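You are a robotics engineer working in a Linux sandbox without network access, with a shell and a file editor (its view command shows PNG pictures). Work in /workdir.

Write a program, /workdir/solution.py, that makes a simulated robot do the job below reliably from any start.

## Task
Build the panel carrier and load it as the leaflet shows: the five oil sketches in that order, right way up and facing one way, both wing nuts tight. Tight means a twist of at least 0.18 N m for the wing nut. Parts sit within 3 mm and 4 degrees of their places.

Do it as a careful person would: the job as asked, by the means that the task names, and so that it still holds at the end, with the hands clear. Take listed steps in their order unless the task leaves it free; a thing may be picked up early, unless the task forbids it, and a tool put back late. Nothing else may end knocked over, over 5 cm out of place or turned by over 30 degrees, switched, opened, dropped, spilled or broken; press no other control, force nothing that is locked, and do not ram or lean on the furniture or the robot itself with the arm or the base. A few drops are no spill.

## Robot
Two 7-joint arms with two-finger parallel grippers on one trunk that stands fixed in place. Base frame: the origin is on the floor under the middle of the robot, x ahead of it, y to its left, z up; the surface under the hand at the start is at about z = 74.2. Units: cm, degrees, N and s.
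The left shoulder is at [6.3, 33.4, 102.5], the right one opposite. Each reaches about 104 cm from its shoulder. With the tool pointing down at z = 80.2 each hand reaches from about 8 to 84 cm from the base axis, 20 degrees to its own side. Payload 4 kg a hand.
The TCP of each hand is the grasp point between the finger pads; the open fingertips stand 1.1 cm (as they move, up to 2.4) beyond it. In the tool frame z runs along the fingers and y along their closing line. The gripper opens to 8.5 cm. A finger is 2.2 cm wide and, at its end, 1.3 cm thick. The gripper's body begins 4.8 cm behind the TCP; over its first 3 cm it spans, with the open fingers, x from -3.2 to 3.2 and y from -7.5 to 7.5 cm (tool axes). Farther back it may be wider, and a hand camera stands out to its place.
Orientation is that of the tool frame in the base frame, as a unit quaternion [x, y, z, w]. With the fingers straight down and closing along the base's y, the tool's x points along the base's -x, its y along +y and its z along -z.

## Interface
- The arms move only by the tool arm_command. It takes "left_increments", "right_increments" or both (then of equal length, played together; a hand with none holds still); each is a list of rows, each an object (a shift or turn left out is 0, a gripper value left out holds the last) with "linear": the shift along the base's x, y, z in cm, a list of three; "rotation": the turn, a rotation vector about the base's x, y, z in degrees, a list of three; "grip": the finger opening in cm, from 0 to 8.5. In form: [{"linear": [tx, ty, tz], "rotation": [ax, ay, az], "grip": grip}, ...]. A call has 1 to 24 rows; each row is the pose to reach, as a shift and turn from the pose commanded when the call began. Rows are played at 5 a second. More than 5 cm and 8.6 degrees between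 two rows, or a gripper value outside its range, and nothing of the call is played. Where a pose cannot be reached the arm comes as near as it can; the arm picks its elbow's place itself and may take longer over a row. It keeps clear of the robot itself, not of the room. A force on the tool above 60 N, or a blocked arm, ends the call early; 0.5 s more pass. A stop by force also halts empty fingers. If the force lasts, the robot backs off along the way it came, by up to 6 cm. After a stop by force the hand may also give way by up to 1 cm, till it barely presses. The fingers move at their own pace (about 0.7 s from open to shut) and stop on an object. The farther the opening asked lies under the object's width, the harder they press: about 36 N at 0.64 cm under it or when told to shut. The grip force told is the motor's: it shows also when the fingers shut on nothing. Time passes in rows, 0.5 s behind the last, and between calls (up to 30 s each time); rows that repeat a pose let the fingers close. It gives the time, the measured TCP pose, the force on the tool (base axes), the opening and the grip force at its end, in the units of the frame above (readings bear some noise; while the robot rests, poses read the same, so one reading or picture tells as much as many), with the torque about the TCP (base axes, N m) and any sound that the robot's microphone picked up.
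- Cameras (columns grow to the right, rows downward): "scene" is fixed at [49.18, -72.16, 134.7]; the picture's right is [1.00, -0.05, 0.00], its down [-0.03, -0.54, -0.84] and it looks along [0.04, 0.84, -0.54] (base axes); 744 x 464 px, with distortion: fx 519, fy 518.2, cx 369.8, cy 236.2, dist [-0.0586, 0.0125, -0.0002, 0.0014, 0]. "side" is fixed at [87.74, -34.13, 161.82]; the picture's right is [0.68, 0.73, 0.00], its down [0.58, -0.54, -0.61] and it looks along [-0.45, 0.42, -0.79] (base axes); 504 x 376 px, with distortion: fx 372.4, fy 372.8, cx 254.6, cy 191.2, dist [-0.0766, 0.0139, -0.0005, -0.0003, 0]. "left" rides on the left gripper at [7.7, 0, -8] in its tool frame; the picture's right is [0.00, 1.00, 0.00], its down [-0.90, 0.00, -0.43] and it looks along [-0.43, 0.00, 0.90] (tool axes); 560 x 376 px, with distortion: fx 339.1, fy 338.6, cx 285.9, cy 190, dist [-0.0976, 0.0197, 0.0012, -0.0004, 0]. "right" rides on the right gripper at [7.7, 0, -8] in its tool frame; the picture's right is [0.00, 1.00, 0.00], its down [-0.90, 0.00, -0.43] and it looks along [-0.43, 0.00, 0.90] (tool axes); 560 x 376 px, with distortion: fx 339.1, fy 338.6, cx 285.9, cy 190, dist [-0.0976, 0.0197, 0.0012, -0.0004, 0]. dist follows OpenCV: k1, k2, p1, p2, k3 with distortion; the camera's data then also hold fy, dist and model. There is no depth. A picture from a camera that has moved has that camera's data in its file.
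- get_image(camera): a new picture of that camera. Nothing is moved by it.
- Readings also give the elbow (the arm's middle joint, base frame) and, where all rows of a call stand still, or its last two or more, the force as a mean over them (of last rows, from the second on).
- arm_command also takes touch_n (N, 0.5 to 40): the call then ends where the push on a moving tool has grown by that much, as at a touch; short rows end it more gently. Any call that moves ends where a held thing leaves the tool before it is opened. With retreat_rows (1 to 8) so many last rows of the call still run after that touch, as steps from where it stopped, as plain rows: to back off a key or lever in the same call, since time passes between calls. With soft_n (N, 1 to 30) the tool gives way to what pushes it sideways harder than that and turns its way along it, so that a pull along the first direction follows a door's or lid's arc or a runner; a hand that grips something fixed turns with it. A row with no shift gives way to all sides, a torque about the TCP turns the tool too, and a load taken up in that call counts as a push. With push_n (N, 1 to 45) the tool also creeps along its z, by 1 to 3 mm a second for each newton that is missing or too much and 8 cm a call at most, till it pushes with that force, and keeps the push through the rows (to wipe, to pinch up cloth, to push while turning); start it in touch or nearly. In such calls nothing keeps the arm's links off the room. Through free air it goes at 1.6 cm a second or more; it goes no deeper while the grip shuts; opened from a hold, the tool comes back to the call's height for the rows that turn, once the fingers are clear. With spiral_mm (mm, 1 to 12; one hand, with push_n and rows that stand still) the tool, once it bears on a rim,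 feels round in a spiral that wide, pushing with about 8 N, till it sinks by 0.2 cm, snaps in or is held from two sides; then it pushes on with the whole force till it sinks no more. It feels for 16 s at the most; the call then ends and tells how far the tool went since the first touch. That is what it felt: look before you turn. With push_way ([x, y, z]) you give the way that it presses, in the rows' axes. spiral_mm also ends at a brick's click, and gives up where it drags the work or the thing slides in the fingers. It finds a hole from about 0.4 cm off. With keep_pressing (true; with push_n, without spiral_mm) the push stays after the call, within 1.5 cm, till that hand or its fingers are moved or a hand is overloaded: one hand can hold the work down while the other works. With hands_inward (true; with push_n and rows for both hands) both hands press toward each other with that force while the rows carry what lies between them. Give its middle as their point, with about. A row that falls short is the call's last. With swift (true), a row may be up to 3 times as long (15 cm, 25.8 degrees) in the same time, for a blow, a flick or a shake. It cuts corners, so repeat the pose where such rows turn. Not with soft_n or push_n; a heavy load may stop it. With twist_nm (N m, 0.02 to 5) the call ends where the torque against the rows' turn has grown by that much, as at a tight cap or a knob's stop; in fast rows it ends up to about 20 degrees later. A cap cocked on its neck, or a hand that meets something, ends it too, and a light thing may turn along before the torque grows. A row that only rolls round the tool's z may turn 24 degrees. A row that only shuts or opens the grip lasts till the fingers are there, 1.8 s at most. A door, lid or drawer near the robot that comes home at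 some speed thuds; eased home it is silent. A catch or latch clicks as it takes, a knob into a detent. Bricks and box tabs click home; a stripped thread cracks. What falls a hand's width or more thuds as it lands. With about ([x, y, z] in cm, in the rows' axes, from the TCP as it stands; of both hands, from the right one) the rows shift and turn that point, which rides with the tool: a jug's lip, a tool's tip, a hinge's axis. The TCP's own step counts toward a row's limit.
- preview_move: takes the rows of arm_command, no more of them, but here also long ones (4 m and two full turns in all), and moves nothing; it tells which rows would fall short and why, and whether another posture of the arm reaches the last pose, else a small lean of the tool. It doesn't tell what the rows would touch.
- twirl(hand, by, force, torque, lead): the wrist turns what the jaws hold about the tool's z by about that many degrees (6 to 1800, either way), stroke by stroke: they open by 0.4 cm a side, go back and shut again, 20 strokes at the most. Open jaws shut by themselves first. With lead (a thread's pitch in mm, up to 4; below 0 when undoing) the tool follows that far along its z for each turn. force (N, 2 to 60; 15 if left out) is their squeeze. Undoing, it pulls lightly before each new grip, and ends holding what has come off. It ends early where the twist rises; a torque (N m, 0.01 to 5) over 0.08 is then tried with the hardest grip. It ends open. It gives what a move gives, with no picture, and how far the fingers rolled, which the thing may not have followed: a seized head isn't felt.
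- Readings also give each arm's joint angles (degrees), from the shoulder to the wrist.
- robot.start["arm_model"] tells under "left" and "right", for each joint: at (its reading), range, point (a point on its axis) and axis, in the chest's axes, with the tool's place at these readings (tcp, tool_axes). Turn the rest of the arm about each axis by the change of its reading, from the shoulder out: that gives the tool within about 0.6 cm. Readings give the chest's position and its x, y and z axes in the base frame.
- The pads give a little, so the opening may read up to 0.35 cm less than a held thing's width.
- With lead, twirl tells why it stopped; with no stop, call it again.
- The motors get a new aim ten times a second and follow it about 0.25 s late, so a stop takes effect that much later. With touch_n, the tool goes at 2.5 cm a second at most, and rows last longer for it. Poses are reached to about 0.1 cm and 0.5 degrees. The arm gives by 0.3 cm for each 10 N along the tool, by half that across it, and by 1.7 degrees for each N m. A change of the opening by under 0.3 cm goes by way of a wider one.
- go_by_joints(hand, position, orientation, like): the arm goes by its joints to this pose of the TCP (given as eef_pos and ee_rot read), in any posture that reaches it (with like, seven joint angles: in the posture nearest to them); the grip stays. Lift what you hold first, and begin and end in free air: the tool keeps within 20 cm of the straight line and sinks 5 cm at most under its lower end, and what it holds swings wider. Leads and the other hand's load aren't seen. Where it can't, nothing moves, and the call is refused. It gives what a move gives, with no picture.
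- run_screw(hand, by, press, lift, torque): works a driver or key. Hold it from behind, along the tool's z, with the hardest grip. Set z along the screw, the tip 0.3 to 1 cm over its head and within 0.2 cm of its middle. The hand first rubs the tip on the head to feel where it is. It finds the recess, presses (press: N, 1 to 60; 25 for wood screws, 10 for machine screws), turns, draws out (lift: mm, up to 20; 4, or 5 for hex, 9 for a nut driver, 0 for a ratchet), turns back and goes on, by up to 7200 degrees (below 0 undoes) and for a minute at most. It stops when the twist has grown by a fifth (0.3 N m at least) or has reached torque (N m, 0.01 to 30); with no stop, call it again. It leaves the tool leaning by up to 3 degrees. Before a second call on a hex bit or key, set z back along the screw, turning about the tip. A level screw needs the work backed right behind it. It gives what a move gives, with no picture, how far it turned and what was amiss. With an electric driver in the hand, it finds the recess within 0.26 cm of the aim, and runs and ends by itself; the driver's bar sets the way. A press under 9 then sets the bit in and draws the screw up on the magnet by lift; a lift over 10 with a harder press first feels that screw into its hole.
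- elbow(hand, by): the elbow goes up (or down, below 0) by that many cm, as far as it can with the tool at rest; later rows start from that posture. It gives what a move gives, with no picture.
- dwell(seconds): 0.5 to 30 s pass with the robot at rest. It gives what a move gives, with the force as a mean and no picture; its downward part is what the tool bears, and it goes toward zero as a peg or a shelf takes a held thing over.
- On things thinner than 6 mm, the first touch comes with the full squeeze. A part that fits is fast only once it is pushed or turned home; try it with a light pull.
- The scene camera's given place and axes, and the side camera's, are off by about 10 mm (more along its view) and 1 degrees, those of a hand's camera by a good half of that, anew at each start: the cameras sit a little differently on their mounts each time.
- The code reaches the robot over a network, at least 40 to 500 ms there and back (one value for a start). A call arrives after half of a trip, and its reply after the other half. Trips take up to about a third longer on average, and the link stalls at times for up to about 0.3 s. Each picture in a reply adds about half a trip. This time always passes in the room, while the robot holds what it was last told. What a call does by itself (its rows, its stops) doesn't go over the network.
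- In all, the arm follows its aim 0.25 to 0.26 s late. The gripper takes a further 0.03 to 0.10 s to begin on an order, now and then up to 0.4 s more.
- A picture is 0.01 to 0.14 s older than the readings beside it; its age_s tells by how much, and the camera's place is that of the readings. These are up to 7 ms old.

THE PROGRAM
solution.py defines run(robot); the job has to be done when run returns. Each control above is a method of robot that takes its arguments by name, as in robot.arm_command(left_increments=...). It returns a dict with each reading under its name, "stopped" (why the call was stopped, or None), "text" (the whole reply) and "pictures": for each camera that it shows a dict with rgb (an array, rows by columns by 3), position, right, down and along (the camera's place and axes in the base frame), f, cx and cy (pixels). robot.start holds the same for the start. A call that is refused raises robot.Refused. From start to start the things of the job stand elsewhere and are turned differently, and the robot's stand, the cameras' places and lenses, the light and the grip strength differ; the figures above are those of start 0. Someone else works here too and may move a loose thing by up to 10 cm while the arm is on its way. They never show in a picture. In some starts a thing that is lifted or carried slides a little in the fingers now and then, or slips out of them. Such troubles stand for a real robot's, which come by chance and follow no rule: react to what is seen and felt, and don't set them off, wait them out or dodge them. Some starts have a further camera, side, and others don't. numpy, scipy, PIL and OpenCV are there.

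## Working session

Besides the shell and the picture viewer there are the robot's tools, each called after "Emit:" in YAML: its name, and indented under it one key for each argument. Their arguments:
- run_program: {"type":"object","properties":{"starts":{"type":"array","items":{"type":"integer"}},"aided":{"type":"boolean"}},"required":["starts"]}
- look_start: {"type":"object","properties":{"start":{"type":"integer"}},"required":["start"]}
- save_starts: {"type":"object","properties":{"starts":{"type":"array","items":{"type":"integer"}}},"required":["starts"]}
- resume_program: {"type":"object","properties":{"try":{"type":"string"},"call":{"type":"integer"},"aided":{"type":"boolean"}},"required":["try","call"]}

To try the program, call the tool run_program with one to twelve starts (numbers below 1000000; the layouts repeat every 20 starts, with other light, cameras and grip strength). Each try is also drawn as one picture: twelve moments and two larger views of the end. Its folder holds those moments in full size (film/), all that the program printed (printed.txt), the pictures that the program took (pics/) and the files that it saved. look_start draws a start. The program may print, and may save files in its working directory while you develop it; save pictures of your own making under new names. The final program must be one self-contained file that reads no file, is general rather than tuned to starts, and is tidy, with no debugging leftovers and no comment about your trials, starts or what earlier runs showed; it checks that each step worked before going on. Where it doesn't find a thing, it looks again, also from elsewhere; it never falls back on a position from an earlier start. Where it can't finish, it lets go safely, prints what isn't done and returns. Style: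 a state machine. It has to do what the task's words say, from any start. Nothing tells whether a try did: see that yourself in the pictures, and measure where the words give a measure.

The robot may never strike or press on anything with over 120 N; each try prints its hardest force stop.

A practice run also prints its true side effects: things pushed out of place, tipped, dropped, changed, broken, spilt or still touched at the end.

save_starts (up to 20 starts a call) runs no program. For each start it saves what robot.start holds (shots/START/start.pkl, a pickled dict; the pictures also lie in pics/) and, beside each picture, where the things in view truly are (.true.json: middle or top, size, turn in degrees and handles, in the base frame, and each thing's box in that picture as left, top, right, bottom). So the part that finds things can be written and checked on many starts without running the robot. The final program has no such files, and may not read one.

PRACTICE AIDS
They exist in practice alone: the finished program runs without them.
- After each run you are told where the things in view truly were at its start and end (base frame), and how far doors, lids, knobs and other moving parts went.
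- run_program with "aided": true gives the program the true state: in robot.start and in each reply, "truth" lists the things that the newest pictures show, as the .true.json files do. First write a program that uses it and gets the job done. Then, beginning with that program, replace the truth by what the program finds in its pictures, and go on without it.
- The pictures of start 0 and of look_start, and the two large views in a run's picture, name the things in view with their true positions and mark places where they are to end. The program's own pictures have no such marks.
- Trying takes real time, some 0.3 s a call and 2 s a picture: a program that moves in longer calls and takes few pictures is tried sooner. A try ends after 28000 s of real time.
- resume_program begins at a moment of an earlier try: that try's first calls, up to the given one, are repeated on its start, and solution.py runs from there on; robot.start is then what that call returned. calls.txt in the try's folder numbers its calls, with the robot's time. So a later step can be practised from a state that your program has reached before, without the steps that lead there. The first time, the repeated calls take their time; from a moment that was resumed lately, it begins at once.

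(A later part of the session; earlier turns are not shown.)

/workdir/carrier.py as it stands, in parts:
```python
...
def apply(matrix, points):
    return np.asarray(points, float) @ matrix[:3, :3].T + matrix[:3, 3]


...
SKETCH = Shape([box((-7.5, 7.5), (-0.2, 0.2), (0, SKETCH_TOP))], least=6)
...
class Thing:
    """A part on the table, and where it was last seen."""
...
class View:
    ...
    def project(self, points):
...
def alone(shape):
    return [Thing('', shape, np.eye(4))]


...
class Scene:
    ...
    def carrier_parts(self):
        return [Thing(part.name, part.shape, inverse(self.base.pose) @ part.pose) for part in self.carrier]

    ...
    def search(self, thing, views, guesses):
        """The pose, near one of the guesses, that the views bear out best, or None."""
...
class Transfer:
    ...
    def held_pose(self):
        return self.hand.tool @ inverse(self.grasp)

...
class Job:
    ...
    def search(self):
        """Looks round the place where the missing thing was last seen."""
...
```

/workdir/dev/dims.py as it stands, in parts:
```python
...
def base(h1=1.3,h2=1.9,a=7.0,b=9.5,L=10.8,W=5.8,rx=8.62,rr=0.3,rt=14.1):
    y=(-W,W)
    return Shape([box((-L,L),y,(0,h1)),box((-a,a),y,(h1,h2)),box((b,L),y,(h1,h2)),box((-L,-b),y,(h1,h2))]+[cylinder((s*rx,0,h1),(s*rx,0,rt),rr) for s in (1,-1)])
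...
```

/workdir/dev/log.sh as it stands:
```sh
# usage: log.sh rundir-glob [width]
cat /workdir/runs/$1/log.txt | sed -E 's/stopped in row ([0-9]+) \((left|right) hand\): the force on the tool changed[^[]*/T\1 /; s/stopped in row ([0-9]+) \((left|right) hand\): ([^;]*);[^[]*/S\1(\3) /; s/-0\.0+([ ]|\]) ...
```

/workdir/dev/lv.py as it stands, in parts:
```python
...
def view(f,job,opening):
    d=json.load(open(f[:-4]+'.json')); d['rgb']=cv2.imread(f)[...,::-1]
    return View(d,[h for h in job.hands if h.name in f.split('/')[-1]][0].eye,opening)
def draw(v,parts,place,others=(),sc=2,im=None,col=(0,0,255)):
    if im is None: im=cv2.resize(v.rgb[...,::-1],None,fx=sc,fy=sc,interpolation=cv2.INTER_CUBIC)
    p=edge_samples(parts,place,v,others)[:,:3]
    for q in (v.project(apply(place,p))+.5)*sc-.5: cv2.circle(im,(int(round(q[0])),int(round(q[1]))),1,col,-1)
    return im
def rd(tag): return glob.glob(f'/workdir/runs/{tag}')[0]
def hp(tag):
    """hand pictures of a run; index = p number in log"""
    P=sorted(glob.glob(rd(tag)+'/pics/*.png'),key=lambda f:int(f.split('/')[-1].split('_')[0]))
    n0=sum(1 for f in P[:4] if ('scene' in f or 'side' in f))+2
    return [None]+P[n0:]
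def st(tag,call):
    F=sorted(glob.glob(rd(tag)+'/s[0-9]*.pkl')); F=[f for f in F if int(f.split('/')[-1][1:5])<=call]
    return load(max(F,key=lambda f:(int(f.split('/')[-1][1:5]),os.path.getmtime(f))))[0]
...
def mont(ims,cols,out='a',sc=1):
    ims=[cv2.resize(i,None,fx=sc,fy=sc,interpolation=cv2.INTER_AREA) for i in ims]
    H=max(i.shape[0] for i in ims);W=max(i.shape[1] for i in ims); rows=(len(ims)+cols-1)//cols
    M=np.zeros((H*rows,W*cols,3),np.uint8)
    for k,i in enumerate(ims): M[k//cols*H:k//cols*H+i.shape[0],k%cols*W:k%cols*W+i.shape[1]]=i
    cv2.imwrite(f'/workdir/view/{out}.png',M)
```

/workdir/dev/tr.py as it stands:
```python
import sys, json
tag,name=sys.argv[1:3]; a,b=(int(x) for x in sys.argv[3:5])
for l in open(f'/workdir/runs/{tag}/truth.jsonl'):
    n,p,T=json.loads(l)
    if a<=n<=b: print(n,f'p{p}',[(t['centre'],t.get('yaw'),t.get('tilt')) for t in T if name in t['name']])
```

```bash
cd /workdir; cat > dev/ins.py <<'E'
import sys,re,glob
for d in sorted(glob.glob(f'/workdir/runs/{sys.argv[1]}_start*'),key=lambda d:int(d.split('start')[1])):
    out=[];state=None;name=None;g=0
    for l in open(d+'/log.txt'):
        w=l.split()
        if len(w)<4: continue
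        if w[2]=='transfer': name=w[3]
        if w[2]=='gripped': g=w[4]
        if w[2]=='==':
            state=w[3]
            if state=='insert': out.append([name[:2],[]])
        if w[2]=='lower' and state=='insert':
            m=re.search(r'\[([^|]*)\|([^\]]*)\]',l); v=[float(x) for x in (m[1]+m[2]).split()]
            out[-1][1].append(v)
    print(d.split('_')[-1],g,' '.join(f"{n}{len(v)}"+(f"({v[0][0]:.2f},{v[0][1]:.2f},{v[0][5]:.1f})" if len(v)>1 else '') for n,v in out))
E
python dev/ins.py 022; python dev/ins.py 019
```

```text
start2 20.50 bo1 bo1 pu2(-0.11,0.01,-0.2) bl12(0.08,0.07,0.0) bl12(-0.05,0.08,0.2) bl5(0.01,-0.11,0.0) gr1 ye1 re1 ha8(0.02,-0.04,0.4)
start5 41.40 bo1 bo1 bo1 pu1 bl1 gr1 ye1 re1
start6 38.50 bo1 bo1 bo1 pu1
start7 22.30 bo1 bo1 pu1 bl12(0.00,0.02,-0.1) bl1 gr6(0.01,-0.02,0.2) ye1 re1 ha1
start8 40.10 bo1 bo1 pu3(0.05,-0.06,-0.2) bl1 gr9(0.03,-0.06,0.1) ye1 re1 ha3(0.03,0.04,-0.1)
start9 22.60 bo1 bo1 pu1 bl1 gr1 ye1 re1 ha1
start10 37.70 bo1 bo1 pu1 bl8(0.03,0.03,0.2) gr7(-0.13,-0.08,-0.1) ye1 re1 ha1
start11 29.60 bo1 bo1 pu1 bl2(0.06,-0.00,-0.0) gr1 ye1 re1 ha1
start12 22.00 bo1 bo1 pu1 bl1 gr1 ye1 re1 ha1
start13 18.30 bo1 bo1 pu1 bl12(0.05,0.08,0.0) bl12(-0.06,0.04,-0.1) bl1 gr1 ye1 re2(-0.14,-0.04,-0.1) ha4(-0.00,-0.04,-0.1)
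start14 31.50 bo1 bo1 pu1 bl1 gr1 ye1 re1 ha4(0.04,-0.01,-0.0)
start15 41.00 bo1 bo1 pu1 bl1 gr1 ye1 re5(-0.06,0.06,0.1) ha2(-0.02,-0.03,0.5)
start1 31.00 bo1 bo1 pu1 bl1 gr1 ye1 re3(-0.03,-0.06,-0.2) ha2(-0.04,-0.00,0.0)
start2 23.90 bo1 bo1 bo1
start3 19.60 bo1 bo1 pu1 bl1 gr1 ye1 re1 ha1
start4 18.10 bo1 bo1 pu1 bl3(0.11,-0.06,-0.2) gr1 ye1 re1 ha2(0.09,0.01,0.2)
start5 37.40 bo1 bo1 pu1 bl2(0.11,0.04,0.1) gr12(-0.06,0.01,-0.2) gr1 gr1 ye1 ye12(-0.16,0.12,-0.2) ye1 ye1 ye1 ye12(-0.15,-0.01,0.1) ye1 ye1 re1 ha3(-0.05,-0.00,0.2)
start6 39.00 bo1 bo1 pu1
```

```bash
cd /workdir/dev; cat > z1.py <<'E'
from lv import *
import re
ims=[]
for tag,call in (('022_start13',118),('022_start10',None)):
    L=open(rd(tag)+'/log.txt').read()
    m=[x for x in re.finditer(r'(\d+) p(\d+) == insert',L)][3]
    call,p=int(m[1]),int(m[2]); job=st(tag,call); t=job.transfer
    v=view(hp(tag)[p],job,0.4)
    raw=cv2.resize(v.rgb[...,::-1],None,fx=1,fy=1)
    im=draw(v,alone(SKETCH),t.held_pose(),sc=4); im=draw(v,job.scene.carrier_parts(),job.scene.base.pose,[Thing('',SKETCH,t.held_pose())],sc=4,im=im,col=(0,255,0))
    c=(v.project(apply(t.held_pose(),[(-7.5,0,0),(7.5,0,0)]))); c=c[np.argmin(c[:,1])]*4
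    ims+= [raw, im[max(0,int(c[1])-188):,max(0,int(c[0])-280):][:376,:560]]
mont(ims,2)
E
python z1.py
```

```text
(no output)
```

View /workdir/view/a.png

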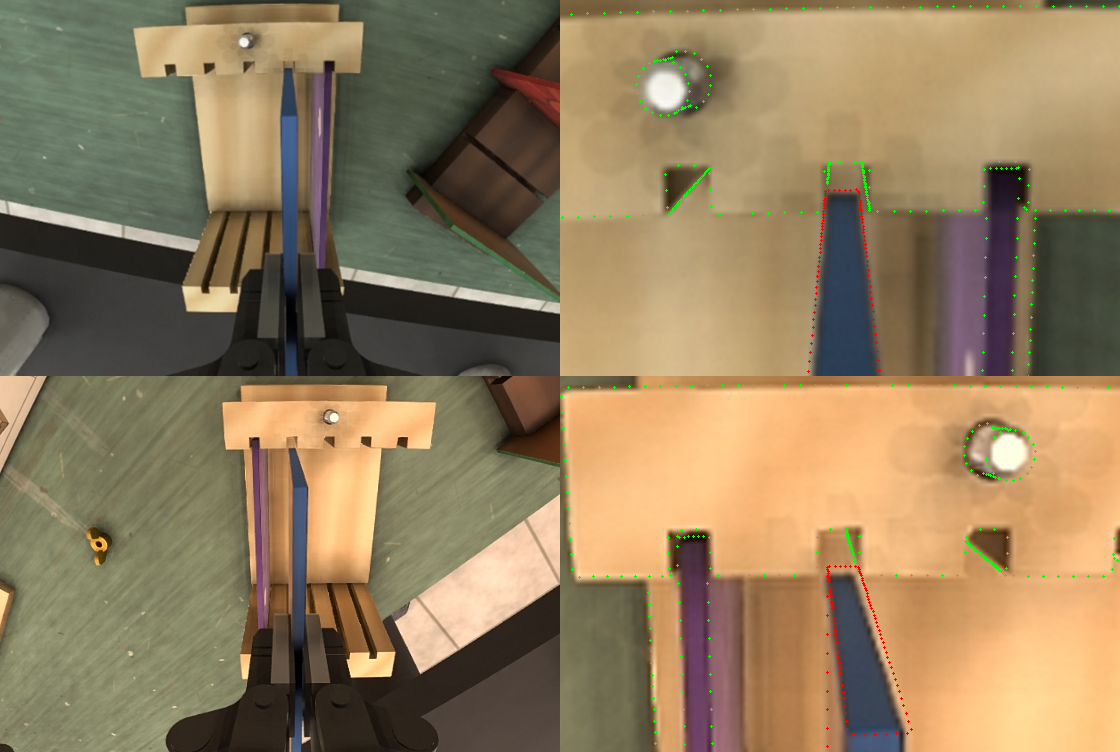

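```bash
cd /workdir; for s in 7 9 10 11 12 13 14 15; do echo "-- $s"; sh dev/log.sh 022_start$s 150 | awk '/== start_nut/{f=1} f&&/lower|spiral|turned| pull /{print} f&&/ carrier /{print;f=0}' | sed -E 's/ p[0-9]+ / /; s/ None//' | cut -c5-125; done
```

```text
-- 7
lower T5 [-0.03 -0.06 0.77 | -0.2 0.2 -0.2] [-0.1 -0.2 -0.1] [ 0.01 -0.03 -0.02]
spiral [-0.04 -0.06 0.74 | -0.1 0.1 -1.3] [0.46 0.33 4.81]
turned [-0.06 -0.08 0.71 | -0.6 0.6 176.1] [0.6 1.1 3.7] [ 0.02  0.01 -0.01]
pull T4 [-0.06 -0.07 0.71 | -0.6 0.4 176.1] [1.6 1.3 0.2]
carrier [-0.03 0.02 -0.03 | 0 0 0.1] 0.43 0.45
lower T4 [-0.05 0.05 0.85 | 0.1 0 -0.1] [ 0.   0.8 -0.9] [-0.03  0.    0.01]
spiral [-0.04 0.09 0.81 | 0 0.2 -0.8] [0.35 2.09 4.75]
turned [0.11 0.10 0.75 | 0.3 -0.2 176.1] [0.5 2.1 3.4] [-0.01  0.01  0.  ]
pull T5 [0.10 0.09 0.75 | 0.4 -0.1 176.1] [ 2.1  1.8 -0.3]
carrier [-0.03 -0.03 -0.03 | 0 0.0 -0.2] 0.52 0.42
-- 9
lower T4 [-0.03 -0.03 0.76 | 0 0 -0.1] [ 0.3 -0.5  0. ] [-0.03  0.02  0.  ]
spiral [-0.04 -0.06 0.73 | -0.4 0.1 -1.0] [-0.53 -1.02  4.77]
turned [0.02 0.17 0.64 | -0.2 -0.7 175.7] [-1.7 -2.5  2.8] [-0.03  0.02  0.01]
pull T4 [-0.02 0.09 0.65 | -0.1 -0.5 175.9] [-0.4  0.1  0. ]
carrier [0.03 0.09 -0.03 | 0 0 0.3] 0.58 0.52
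lower T4 [-0.07 -0.04 0.81 | 0 0.4 -0.2] [-0.1 -0.2  0.3] [0.03 0.06 0.01]
spiral [-0.05 -0.02 0.78 | 0.3 0.3 -1.1] [-0.05  1.92  4.73]
turned [0.10 -0.18 0.72 | -0.8 -0.4 175.8] [-1.8 -1.   4.5] [ 0.04  0.02 -0.02]
pull T4 [0.09 -0.19 0.72 | -0.8 -0.4 175.8] [-0.7 -2.2 -0.2]
carrier [0.02 -0.04 0.04 | 0.1 0 0.0] 0.64 0.61
-- 10
lower T4 [-0.01 0.02 0.81 | 0 0.2 0] [-0.7  0.4 -0.2] [-0.02 -0.01  0.01]
spiral S4(it sank and bears again, or is held from two sides) [0.01 -0.29 0.80 | 0.6 0 -0.5] [-0.52 -0.31  4.43]
turned [0.03 -0.17 0.74 | -0.1 1.0 175.7] [-0.8 -1.8  6.4] [0.05 0.01 0.06]
pull T5 [0.02 -0.17 0.74 | -0.1 1.0 175.7] [ 0.  -0.8  0.9]
carrier [0.11 0.09 -0.02 | 0 0 1.3] 0.22 0.21
lower T4 [0.01 0.02 0.75 | 0.2 0.3 0.1] [ 0.9 -0.6  1.1] [-0.04  0.    0.  ]
spiral [0.01 0.02 0.73 | 0.4 0 -0.5] [-0.52 -0.94  4.78]
turned [0.28 0 0.71 | -0.3 -0.4 176.3] [ 1.9 -0.7  5.7] [-0.03  0.05  0.03]
pull T4 [0.28 0 0.71 | -0.4 -0.3 176.3] [ 1.3  1.  -0.3]
carrier [0.03 0.01 -0.02 | 0 0.0 0.1] 0.64 0.54
-- 11
lower T3 [-0.05 -0.02 0.84 | 0.2 -0.3 -0.3] [-1.2  0.2 -0.2] [ 0.   -0.01 -0.02]
spiral [-0.07 -0.04 0.82 | 0 0 -1.2] [-1.49 -0.08  4.71]
turned [-0.28 -0.08 0.79 | 0.4 0.5 176.1] [-4.6  0.4  4.5] [-0.06  0.01  0.01]
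pull T3 [-0.29 -0.08 0.77 | 0.4 0.5 176.1] [ 0.  -0.4  0.5]
carrier [-0.02 0.08 -0.01 | 0 0.0 0.1] 0.49 0.44
lower T4 [0.02 -0.04 0.80 | 0 -0.3 -0.2] [-0.1  0.6 -3. ] [0.   0.03 0.01]
spiral [0 -0.07 0.77 | -0.3 0.2 -0.8] [-0.62 -0.23  4.74]
turned [0.15 0.16 0.71 | 0 -0.7 176.2] [-2.7 -2.5  3.2] [0.   0.04 0.04]
pull T5 [0.14 0.15 0.71 | 0 -0.7 176.2] [-0.1 -1.5 -0.7]
carrier [0.07 0.09 -0.01 | 0 0.0 0.2] 0.48 0.50
-- 12
lower T4 [-0.20 -0.02 0.81 | -0.1 0 0.0] [2. 2. 0.] [-0.04 -0.05 -0.01]
spiral [-0.20 0.01 0.78 | 0.7 0.1 -1.0] [1.23 1.21 4.64]
turned [-0.32 -0.03 0.76 | -0.3 -0.2 176.1] [ 0.4 -1.4  2.3] [ 0.01 -0.06  0.02]
pull T3 [-0.33 -0.02 0.76 | -0.3 -0.2 176.2] [1.2 0.5 0.4]
carrier [0.06 0.14 -0.02 | 0.1 0 0.2] 0.57 0.50
lower T4 [0.06 0.04 0.80 | -0.1 0 0.2] [ 0.2 -0.6 -0.5] [0.02 0.02 0.01]
spiral [0.08 0.03 0.77 | 0.4 -0.3 0.4] [-0.96  0.24  4.75]
turned [-0.17 0.04 0.70 | 0.5 0.2 176.1] [0.6 0.9 2.4] [ 0.06 -0.02  0.02]
pull T3 [-0.19 0.03 0.71 | 0.7 0.1 176.1] [ 1.9 -1.3  0.4]
carrier [-0.07 -0.10 -0.02 | 0 0 -0.1] 0.53 0.54
-- 13
lower T4 [-0.07 -0.03 0.75 | -0.1 0.1 0.2] [ 1.3  0.  -1.2] [-0.02 -0.04  0.03]
spiral [-0.05 0 0.70 | 0 -0.2 -0.8] [0.14 0.85 4.73]
turned [0.08 0.01 0.63 | 0.1 0.1 176.0] [-1.4 -0.9  2.6] [0.   0.01 0.  ]
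pull T4 [0.08 0 0.63 | 0 0.3 176.0] [-0.3  0.1 -0.1]
carrier [0.03 0.03 -0.02 | 0 0 0.1] 0.67 0.65
lower T4 [-0.01 -0.04 0.80 | 0.3 -0.2 -0.1] [-0.8  0.8 -0.9] [ 0.02  0.   -0.01]
spiral S4(it sank and bears again, or is held from two sides) [0.04 -0.30 0.75 | 0.6 0 -0.1] [-0.96  0.84  4.54]
turned [0.08 -0.27 0.70 | 0.3 1.2 175.6] [-2.5  1.7  3.8] [ 0.01 -0.02  0.  ]
pull T4 [0.08 -0.27 0.70 | 0.2 1.1 175.7] [-0.4  0.4  0.7]
carrier [-0.02 -0.10 -0.02 | 0 0 1.1] 0.21 0.19
-- 14
lower T4 [0.07 0.07 0.73 | 0.3 0.3 0.3] [-1.4 -0.3  1.3] [-0.03 -0.02 -0.02]
spiral [-0.16 0.51 0.76 | -0.1 0.2 0.5] [-0.61 -0.05  4.8 ]
turned [-0.21 0.35 0.70 | -1.0 -0.1 176.3] [-4.6  0.2  4.1] [-0.01  0.05  0.  ]
pull T3 [-0.45 0.30 0.66 | -0.2 0 176.2] [ 2.3 -2.  -0.5]
carrier [-0.02 -0.15 -0.05 | 0 0.0 0.9] 0.20 0.13
lower T4 [-0.01 -0.04 0.79 | 0.1 -0.2 -0.1] [ 0.2 -0.9 -3.2] [0.   0.02 0.  ]
spiral S4(it sank and bears again, or is held from two sides) [-0.17 -0.17 0.78 | 0.5 -0.5 -0.3] [-0.25  0.69  4.46]
turned [-0.36 -0.19 0.72 | 1.3 1.3 175.9] [-1.1  5.3  4.4] [0.02 0.03 0.  ]
pull T4 [-0.35 -0.18 0.72 | 1.2 1.3 175.9] [0.2 2.9 1.5]
carrier [-0.25 -0.34 -0.02 | 0 0.0 -2.3] 0.50 0.47
-- 15
lower T3 [0.07 0.02 0.80 | -0.2 0.3 0.2] [-0.4  0.5  1. ] [ 0.   -0.01  0.  ]
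spiral [0.08 -0.21 0.77 | -0.1 0 -0.9] [-2.38  0.56  4.75]
turned [0.12 -0.04 0.72 | -0.1 0.3 175.4] [-3.9  0.1  4.9] [-0.06  0.04  0.02]
pull T5 [0.11 -0.06 0.72 | -0.1 0.3 175.4] [-0.6  1.2  0.6]
carrier [-0.18 -0.04 -0.03 | 0.1 0 -1.7] 0.37 0.33
lower T3 [-0.04 0.01 0.87 | 0.2 0.2 0] [-0.3  0.   0.4] [ 0.01  0.01 -0.03]
spiral [-0.31 0.40 0.81 | -0.6 0.3 1.8] [ 0.27 -0.41  4.52]
turned [-0.28 0.84 0.71 | 0.1 0 176.7] [-0.5 -0.1  1.6] [0.   0.   0.04]
pull T4 [-0.28 0.84 0.71 | 0.1 0 176.7] [-0.5  0.1 -0.8]
carrier [0.16 0.03 -0.05 | 0 0 -0.8] 0.20 0.13
```

```bash
cd /workdir; cat > dev/tight.py <<'E'
import sys,re,glob
for d in sorted(glob.glob(f'/workdir/runs/{sys.argv[1]}_start*'),key=lambda d:int(d.split('start')[1])):
    out=''
    for l in open(d+'/log.txt'):
        w=l.split()
        if len(w)<4: continue
        if w[2]=='step': out+=' '+re.findall(r'\[([^\]]*)\]',l)[1].split()[2].replace('0.','.')
        if w[2]=='stroke': last=w[3]
        if w[2:4]==['==','start_nut']: out+='\n   '
        if w[2:4]==['==','stroke'] and out[-1] not in ' |': out+=' |'
    print(d.split('_')[-1],out)
E
python dev/tight.py 022; python dev/tr.py 022_start15 base 300 490 | awk '{print $1,$3,$4,$6}' | tr '\n' ';'
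```

```text
start2 
    .04 .18 .15 .16 .18 .28 .29
start5 
start6 
start7 
    .07 .12 .16 .17 .24 .25 .31 .31
    .05 .08 .16 .19 .23 .25 .28 .33
start8 
    -.01 -.02 | .12 .31 .32
    .01 -.01 .22 .45 .4
start9 
    .02 -.01 .19 .29 .35
    .07 .14 .19 .21 .24 .3 .29
start10 
    .13 .16 .18 .19 .21 .24 .3 .32
    .08 .18 .19 .21 .28 .29
start11 
    .1 .19 .25 .26 .32 .35
    .06 .14 .16 .22 .24 .3 .3
start12 
    .01 . | .11 .17 .21 .29 .35
    -.02 .04 .09 .25 .35 .35
start13 
    .1 .15 .19 .15 .28 .27
    -.02 -.02 | .14 .16 .28 .29
start14 
    .05 .14 .16 .18 .23 .25 .29 .32
    .06 .16 .17 .18 .16 .25 .26 .3 .36
start15 
    .01 .11 .14 .18 .26 .23 .29 .32
    .02 .15 .18 .01 . .37 .43
301 [([46.2, -3.8, 85.0,;327 [([46.2, -3.8, 85.0,;363 [([46.2, -3.8, 85.0,;365 [([46.2, -3.8, 85.0,;370 [([46.2, -3.8, 85.0,;373 [([46.2, -3.8, 85.0,;376 [([46.2, -3.8, 85.0,;387 [([47.0, -4.6, 78.0,;390 [([47.0, -4.6, 78.0,;392 [([47.0, -4.6, 78.0,;394 [([47.0, -4.6, 78.0,;396 [([47.0, -4.6, 78.0,;400 [([47.0, -4.6, 78.0,;426 [([47.0, -4.6, 78.0,;452 [([47.0, -4.6, 78.0,;
```

```bash
cd /workdir; ls; wc -l src/*.py; cat dev/final.sh dev/build.sh dev/usedev.sh; cat src/a_geometry.py src/b_parts.py
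```

```text
__pycache__
carrier.py
dev
pics
runs
shots
solution.py
src
start0
view
  163 src/a_geometry.py
   87 src/b_parts.py
  355 src/c_vision.py
  144 src/d_hand.py
  182 src/e_scene.py
  164 src/f_plan.py
  529 src/g_job.py
 1624 total
cd /workdir; cat src/[a-z]_*.py | grep -v 'self\.note(' > solution.py; python -m py_compile solution.py && wc -l solution.py
cd /workdir; cat src/[a-z]_*.py > carrier.py
cd /workdir; sh dev/build.sh; printf "import sys\nsys.path.insert(0,'/workdir/dev')\nimport devrun\ndef run(robot):\n    devrun.main(robot)\n" > solution.py
import copy
import itertools
import math

import cv2
import numpy as np
from scipy import fft
from scipy.optimize import least_squares
from scipy.spatial import ConvexHull, cKDTree
from scipy.spatial.transform import Rotation

UP = np.array([0.0, 0.0, 1.0])


# ---------------------------------------------------------------- poses (4 x 4, cm, degrees)

def pose(position=(0, 0, 0), turn=(0, 0, 0)):
    """The pose with this position and this rotation vector."""
    matrix = np.eye(4)
    matrix[:3, :3] = Rotation.from_rotvec(np.array(turn, float), degrees=True).as_matrix()
    matrix[:3, 3] = position
    return matrix


def upright(position, yaw):
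    return pose(position, (0, 0, yaw))


def lifted(place, height):
    return pose((0, 0, height)) @ place


def inverse(matrix):
    return np.linalg.inv(matrix)


def apply(matrix, points):
    return np.asarray(points, float) @ matrix[:3, :3].T + matrix[:3, 3]


def turn_of(matrix):
    return Rotation.from_matrix(matrix[:3, :3]).as_rotvec(degrees=True)


def yaw_of(matrix):
    return math.degrees(math.atan2(matrix[1, 0], matrix[0, 0]))


def tilt_of(matrix):
    return math.degrees(math.acos(min(1.0, max(-1.0, matrix[2, 2]))))


def wrap(angle, period=360.0):
    return (angle + period / 2) % period - period / 2


def unit(vectors):
    vectors = np.asarray(vectors, float)
    return vectors / (np.linalg.norm(vectors, axis=-1, keepdims=True) + 1e-12)


def distance(a, b):
    """The level distance between two poses."""
    return float(np.linalg.norm(a[:2, 3] - b[:2, 3]))


def from_axes(position, axes):
    left, _, right = np.linalg.svd(np.array(axes, float).T)
    matrix = pose(position)
    matrix[:3, :3] = left @ right
    return matrix


HALF_TURN = upright((0, 0, 0), 180)


# ---------------------------------------------------------------- shapes

def box(x, y, z):
    return np.array(list(itertools.product(x, y, z)), float)


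def ring(centre, u, v, count=20):
    angles = np.linspace(0, 2 * np.pi, count, endpoint=False)[:, None]
    return np.array(centre, float) + np.cos(angles) * u + np.sin(angles) * v


def cylinder(start, end, radius, end_radius=None):
    axis = unit(np.subtract(end, start))
    u = unit(np.cross(axis, (0.0, 1.0, 0.0) if abs(axis[1]) < 0.9 else UP))
    v = np.cross(axis, u)
    end_radius = end_radius or radius
    return np.vstack([ring(start, radius * u, radius * v), ring(end, end_radius * u, end_radius * v)])


class Solids:
    """A union of convex solids, each given by its corners."""

    def __init__(self, solids):
        self.solids = solids
        self.hulls = [ConvexHull(solid) for solid in solids]
        self.planes = [np.unique(np.round(hull.equations, 6), axis=0) for hull in self.hulls]
        self.corners = np.vstack(solids)
        self.low, self.high = self.corners.min(0), self.corners.max(0)

    def clearance(self, points):
        """About how far each point lies outside."""
        return np.min([(points @ p[:, :3].T + p[:, 3]).max(1) for p in self.planes], axis=0)

    def hides(self, points, eye, grow=-0.01):
        """Which points lie behind the solids, seen from the eye."""
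        hidden = np.zeros(len(points), bool)
        for planes in self.planes:
            at_point = points @ planes[:, :3].T + planes[:, 3] - grow
            slope = planes[:, :3] @ eye + planes[:, 3] - grow - at_point
            slope[np.abs(slope) < 1e-9] = 1e-9
            crossing = -at_point / slope
            enter = np.where(slope < 0, crossing, 0).max(1)
            leave = np.where(slope > 0, crossing, 1).min(1)
            hidden |= np.maximum(enter, 0) < np.minimum(leave, 1)
        return hidden


class Shape(Solids):
    """Solids with sample points on their edges and round the holes in their top."""

    def __init__(self, solids, holes=(), spacing=0.25, least=1):
        super().__init__(solids)
        self.holes = holes
        edges = [edge for hull in self.hulls for edge in self._edges(hull)]
        for centre, radius in holes:
            rim = ring(centre, (radius, 0, 0), (0, radius, 0))
            edges += [(a, b, UP, UP) for a, b in zip(rim, np.roll(rim, 1, 0))]
        samples, weights = [], []
        for a, b, first, second in edges:
            count = max(least, round(np.linalg.norm(b - a) / spacing))
            samples += [(a + (b - a) * (k + 0.5) / count, unit(b - a), first, second) for k in range(count)]
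            weights += [min(1.0, (6 / count) ** 0.5)] * count
        points, tangents, first, second = np.array(samples).transpose(1, 0, 2)
        cosine = (first * second).sum(1)
        sharp = (cosine < 0.8) | (cosine > 0.9999)
        outside = points + 0.004 * (first + second)
        across = 0.02 * unit(first - second) * sharp[:, None]
        keep = np.minimum(self.clearance(outside + across), self.clearance(outside - across)) > 0
        self.points, self.tangents, self.sharp = points[keep], tangents[keep], sharp[keep]
        self.normals, self.weights = np.stack([first[keep], second[keep]]), np.array(weights)[keep]

    @staticmethod
    def _edges(hull):
        for i, neighbours in enumerate(hull.neighbors):
            for j in neighbours[neighbours > i]:
                first, second = hull.equations[i, :3], hull.equations[j, :3]
                if first @ second < 0.9999:
                    a, b = hull.points[np.intersect1d(hull.simplices[i], hull.simplices[j])]
                    yield a, b, first, second

    def outline(self, eye):
        """The edge samples that show from the eye, as rows: point, tangent, outward way on a silhouette, weight."""
        facing = ((eye - self.points) * self.normals).sum(2) > 0
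        shown = np.where(self.sharp, facing.any(0), facing[0] != facing[1])
        shown[shown] = ~self.hides(self.points[shown], eye)
        outward = self.normals.sum(0) * (facing[0] != facing[1])[:, None]
        return np.c_[self.points, self.tangents, outward, self.weights][shown]


# ---------------------------------------------------------------- the parts
# Each part's frame has its origin in the middle of its foot, x along its length and z up.

HOUSING_Z, DECK_Z = 1.2, 1.7
ROD_X, ROD_TOP = 8.62, 14.05
BOARD_TOP, BORE_Y, GROOVE_PITCH, GROOVE_FLOOR = 10.86, -0.4, 2.0, 0.6
SKETCH_TOP, SLOT_Z = 10.0, 0.6
BAR_TOP, GRIP_Z = 1.1, 4.33
HUB_TOP, NUT_TOP, THREAD_PITCH = 1.0, 2.26, 0.1
NUT_SEAT_Z = HOUSING_Z + BOARD_TOP + BAR_TOP
LEAFLET_WIDTH, LEAFLET_DEPTH, LEAFLET_HEIGHT = 42.0, 18.6, 26.5


def base_shape():
    width = (-5.8, 5.8)
    solids = [box((-10.8, 10.8), width, (0, HOUSING_Z))]
    solids += [box(x, width, (HOUSING_Z, DECK_Z)) for x in ((-10.8, -9.48), (-6.95, 6.95), (9.48, 10.8))]
    solids += [cylinder((x, 0, HOUSING_Z), (x, 0, ROD_TOP), 0.29) for x in (-ROD_X, ROD_X)]
    return Shape(solids)


def board_shape():
    """The grooves are on the +y side."""
    walls = [-5.6] + [k * GROOVE_PITCH + side * 0.28 for k in range(-2, 3) for side in (-1, 1)] + [5.6]
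    solids = [box((-5.6, 5.6), (-1.2, GROOVE_FLOOR), (0, BOARD_TOP))]
    solids += [box(rib, (GROOVE_FLOOR, 1.2), (0, BOARD_TOP)) for rib in zip(walls[::2], walls[1::2])]
    return Shape(solids, [((0, BORE_Y, BOARD_TOP), 0.355)], spacing=0.2)


def handle_shape():
    solids = [box((-10.4, 10.4), (-1.5, 1.5), (0, BAR_TOP)), cylinder((-3.6, 0, GRIP_Z), (3.6, 0, GRIP_Z), 0.45)]
    solids += [cylinder((x, 0, BAR_TOP), (x, 0, GRIP_Z - 0.8), 0.45) for x in (-4.5, 4.5)]
    return Shape(solids, [((x, 0, BAR_TOP), 0.365) for x in (-ROD_X, ROD_X)], spacing=0.2)


def nut_shape():
    wings = [cylinder((x, -0.2, 1.58), (x, 0.2, 1.58), 0.66) for x in (-1.2, 1.2)]
    return Shape([cylinder((0, 0, 0), (0, 0, HUB_TOP), 0.85)] + wings, [((0, 0, HUB_TOP), 0.31)], spacing=0.1)


def leaflet_shape():
    """The origin is the middle of the lower edge; the sheet leans back toward +y."""
    side = [(0, 0), (LEAFLET_DEPTH, LEAFLET_HEIGHT), (LEAFLET_DEPTH, 0)]
    return Shape([np.array([(x, y, z) for x in (-LEAFLET_WIDTH / 2, LEAFLET_WIDTH / 2) for y, z in side])],
                 spacing=0.5)


BASE, BOARD, HANDLE, NUT, LEAFLET = base_shape(), board_shape(), handle_shape(), nut_shape(), leaflet_shape()
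SKETCH = Shape([box((-7.5, 7.5), (-0.2, 0.2), (0, SKETCH_TOP))], least=6)
STAND = Shape([box((-5.5, 5.5), (-13.5, 13.5), (0, 2.4))])


class Thing:
    """A part on the table, and where it was last seen."""

    def __init__(self, name, shape, place=None):
        self.name, self.shape, self.pose = name, shape, place
        self.colour = name if shape is SKETCH else None


# ---------------------------------------------------------------- the gripper, in its tool frame

WRIST_BACK = 30.95
CAMERA_MOUNT = pose((7.695, 0, -7.97), (-19.98, -19.98, 88.38))


def fingertip(opening):
    """How far the fingertips stand beyond the TCP."""
    return 2.38 - 1.28 * (max(opening - 0.6, 0.0) / 7.9) ** 2


def fingers(opening):
    tip, half = fingertip(opening), opening / 2
    solids = []
    for side in (-1, 1):
        solids.append(box((-1.1, 1.1), (side * half, side * (half + 1.35)), (tip - 3.8, tip)))
        solids.append(box((-1.5, 1.5), (side * half, side * (half + 1.9)), (tip - 6, tip - 2.6)))
        solids.append(box((-1.9, 1.9), (0, side * min(7.5, half + 5.8)), (-8, tip - 5.0)))
    return solids


def hand_solids(opening):
    body = [box((-3.5, 3.5), (-6.5, 6.5), (-9, -4.8)), box((-6.5, 5), (-5, 5), (-30, -9)),
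            box((4.5, 11.5), (-2.5, 2.5), (-13, -6.3)), box((4, 9), (-5, 5), (-22, -15))]
    return fingers(opening) + body
```

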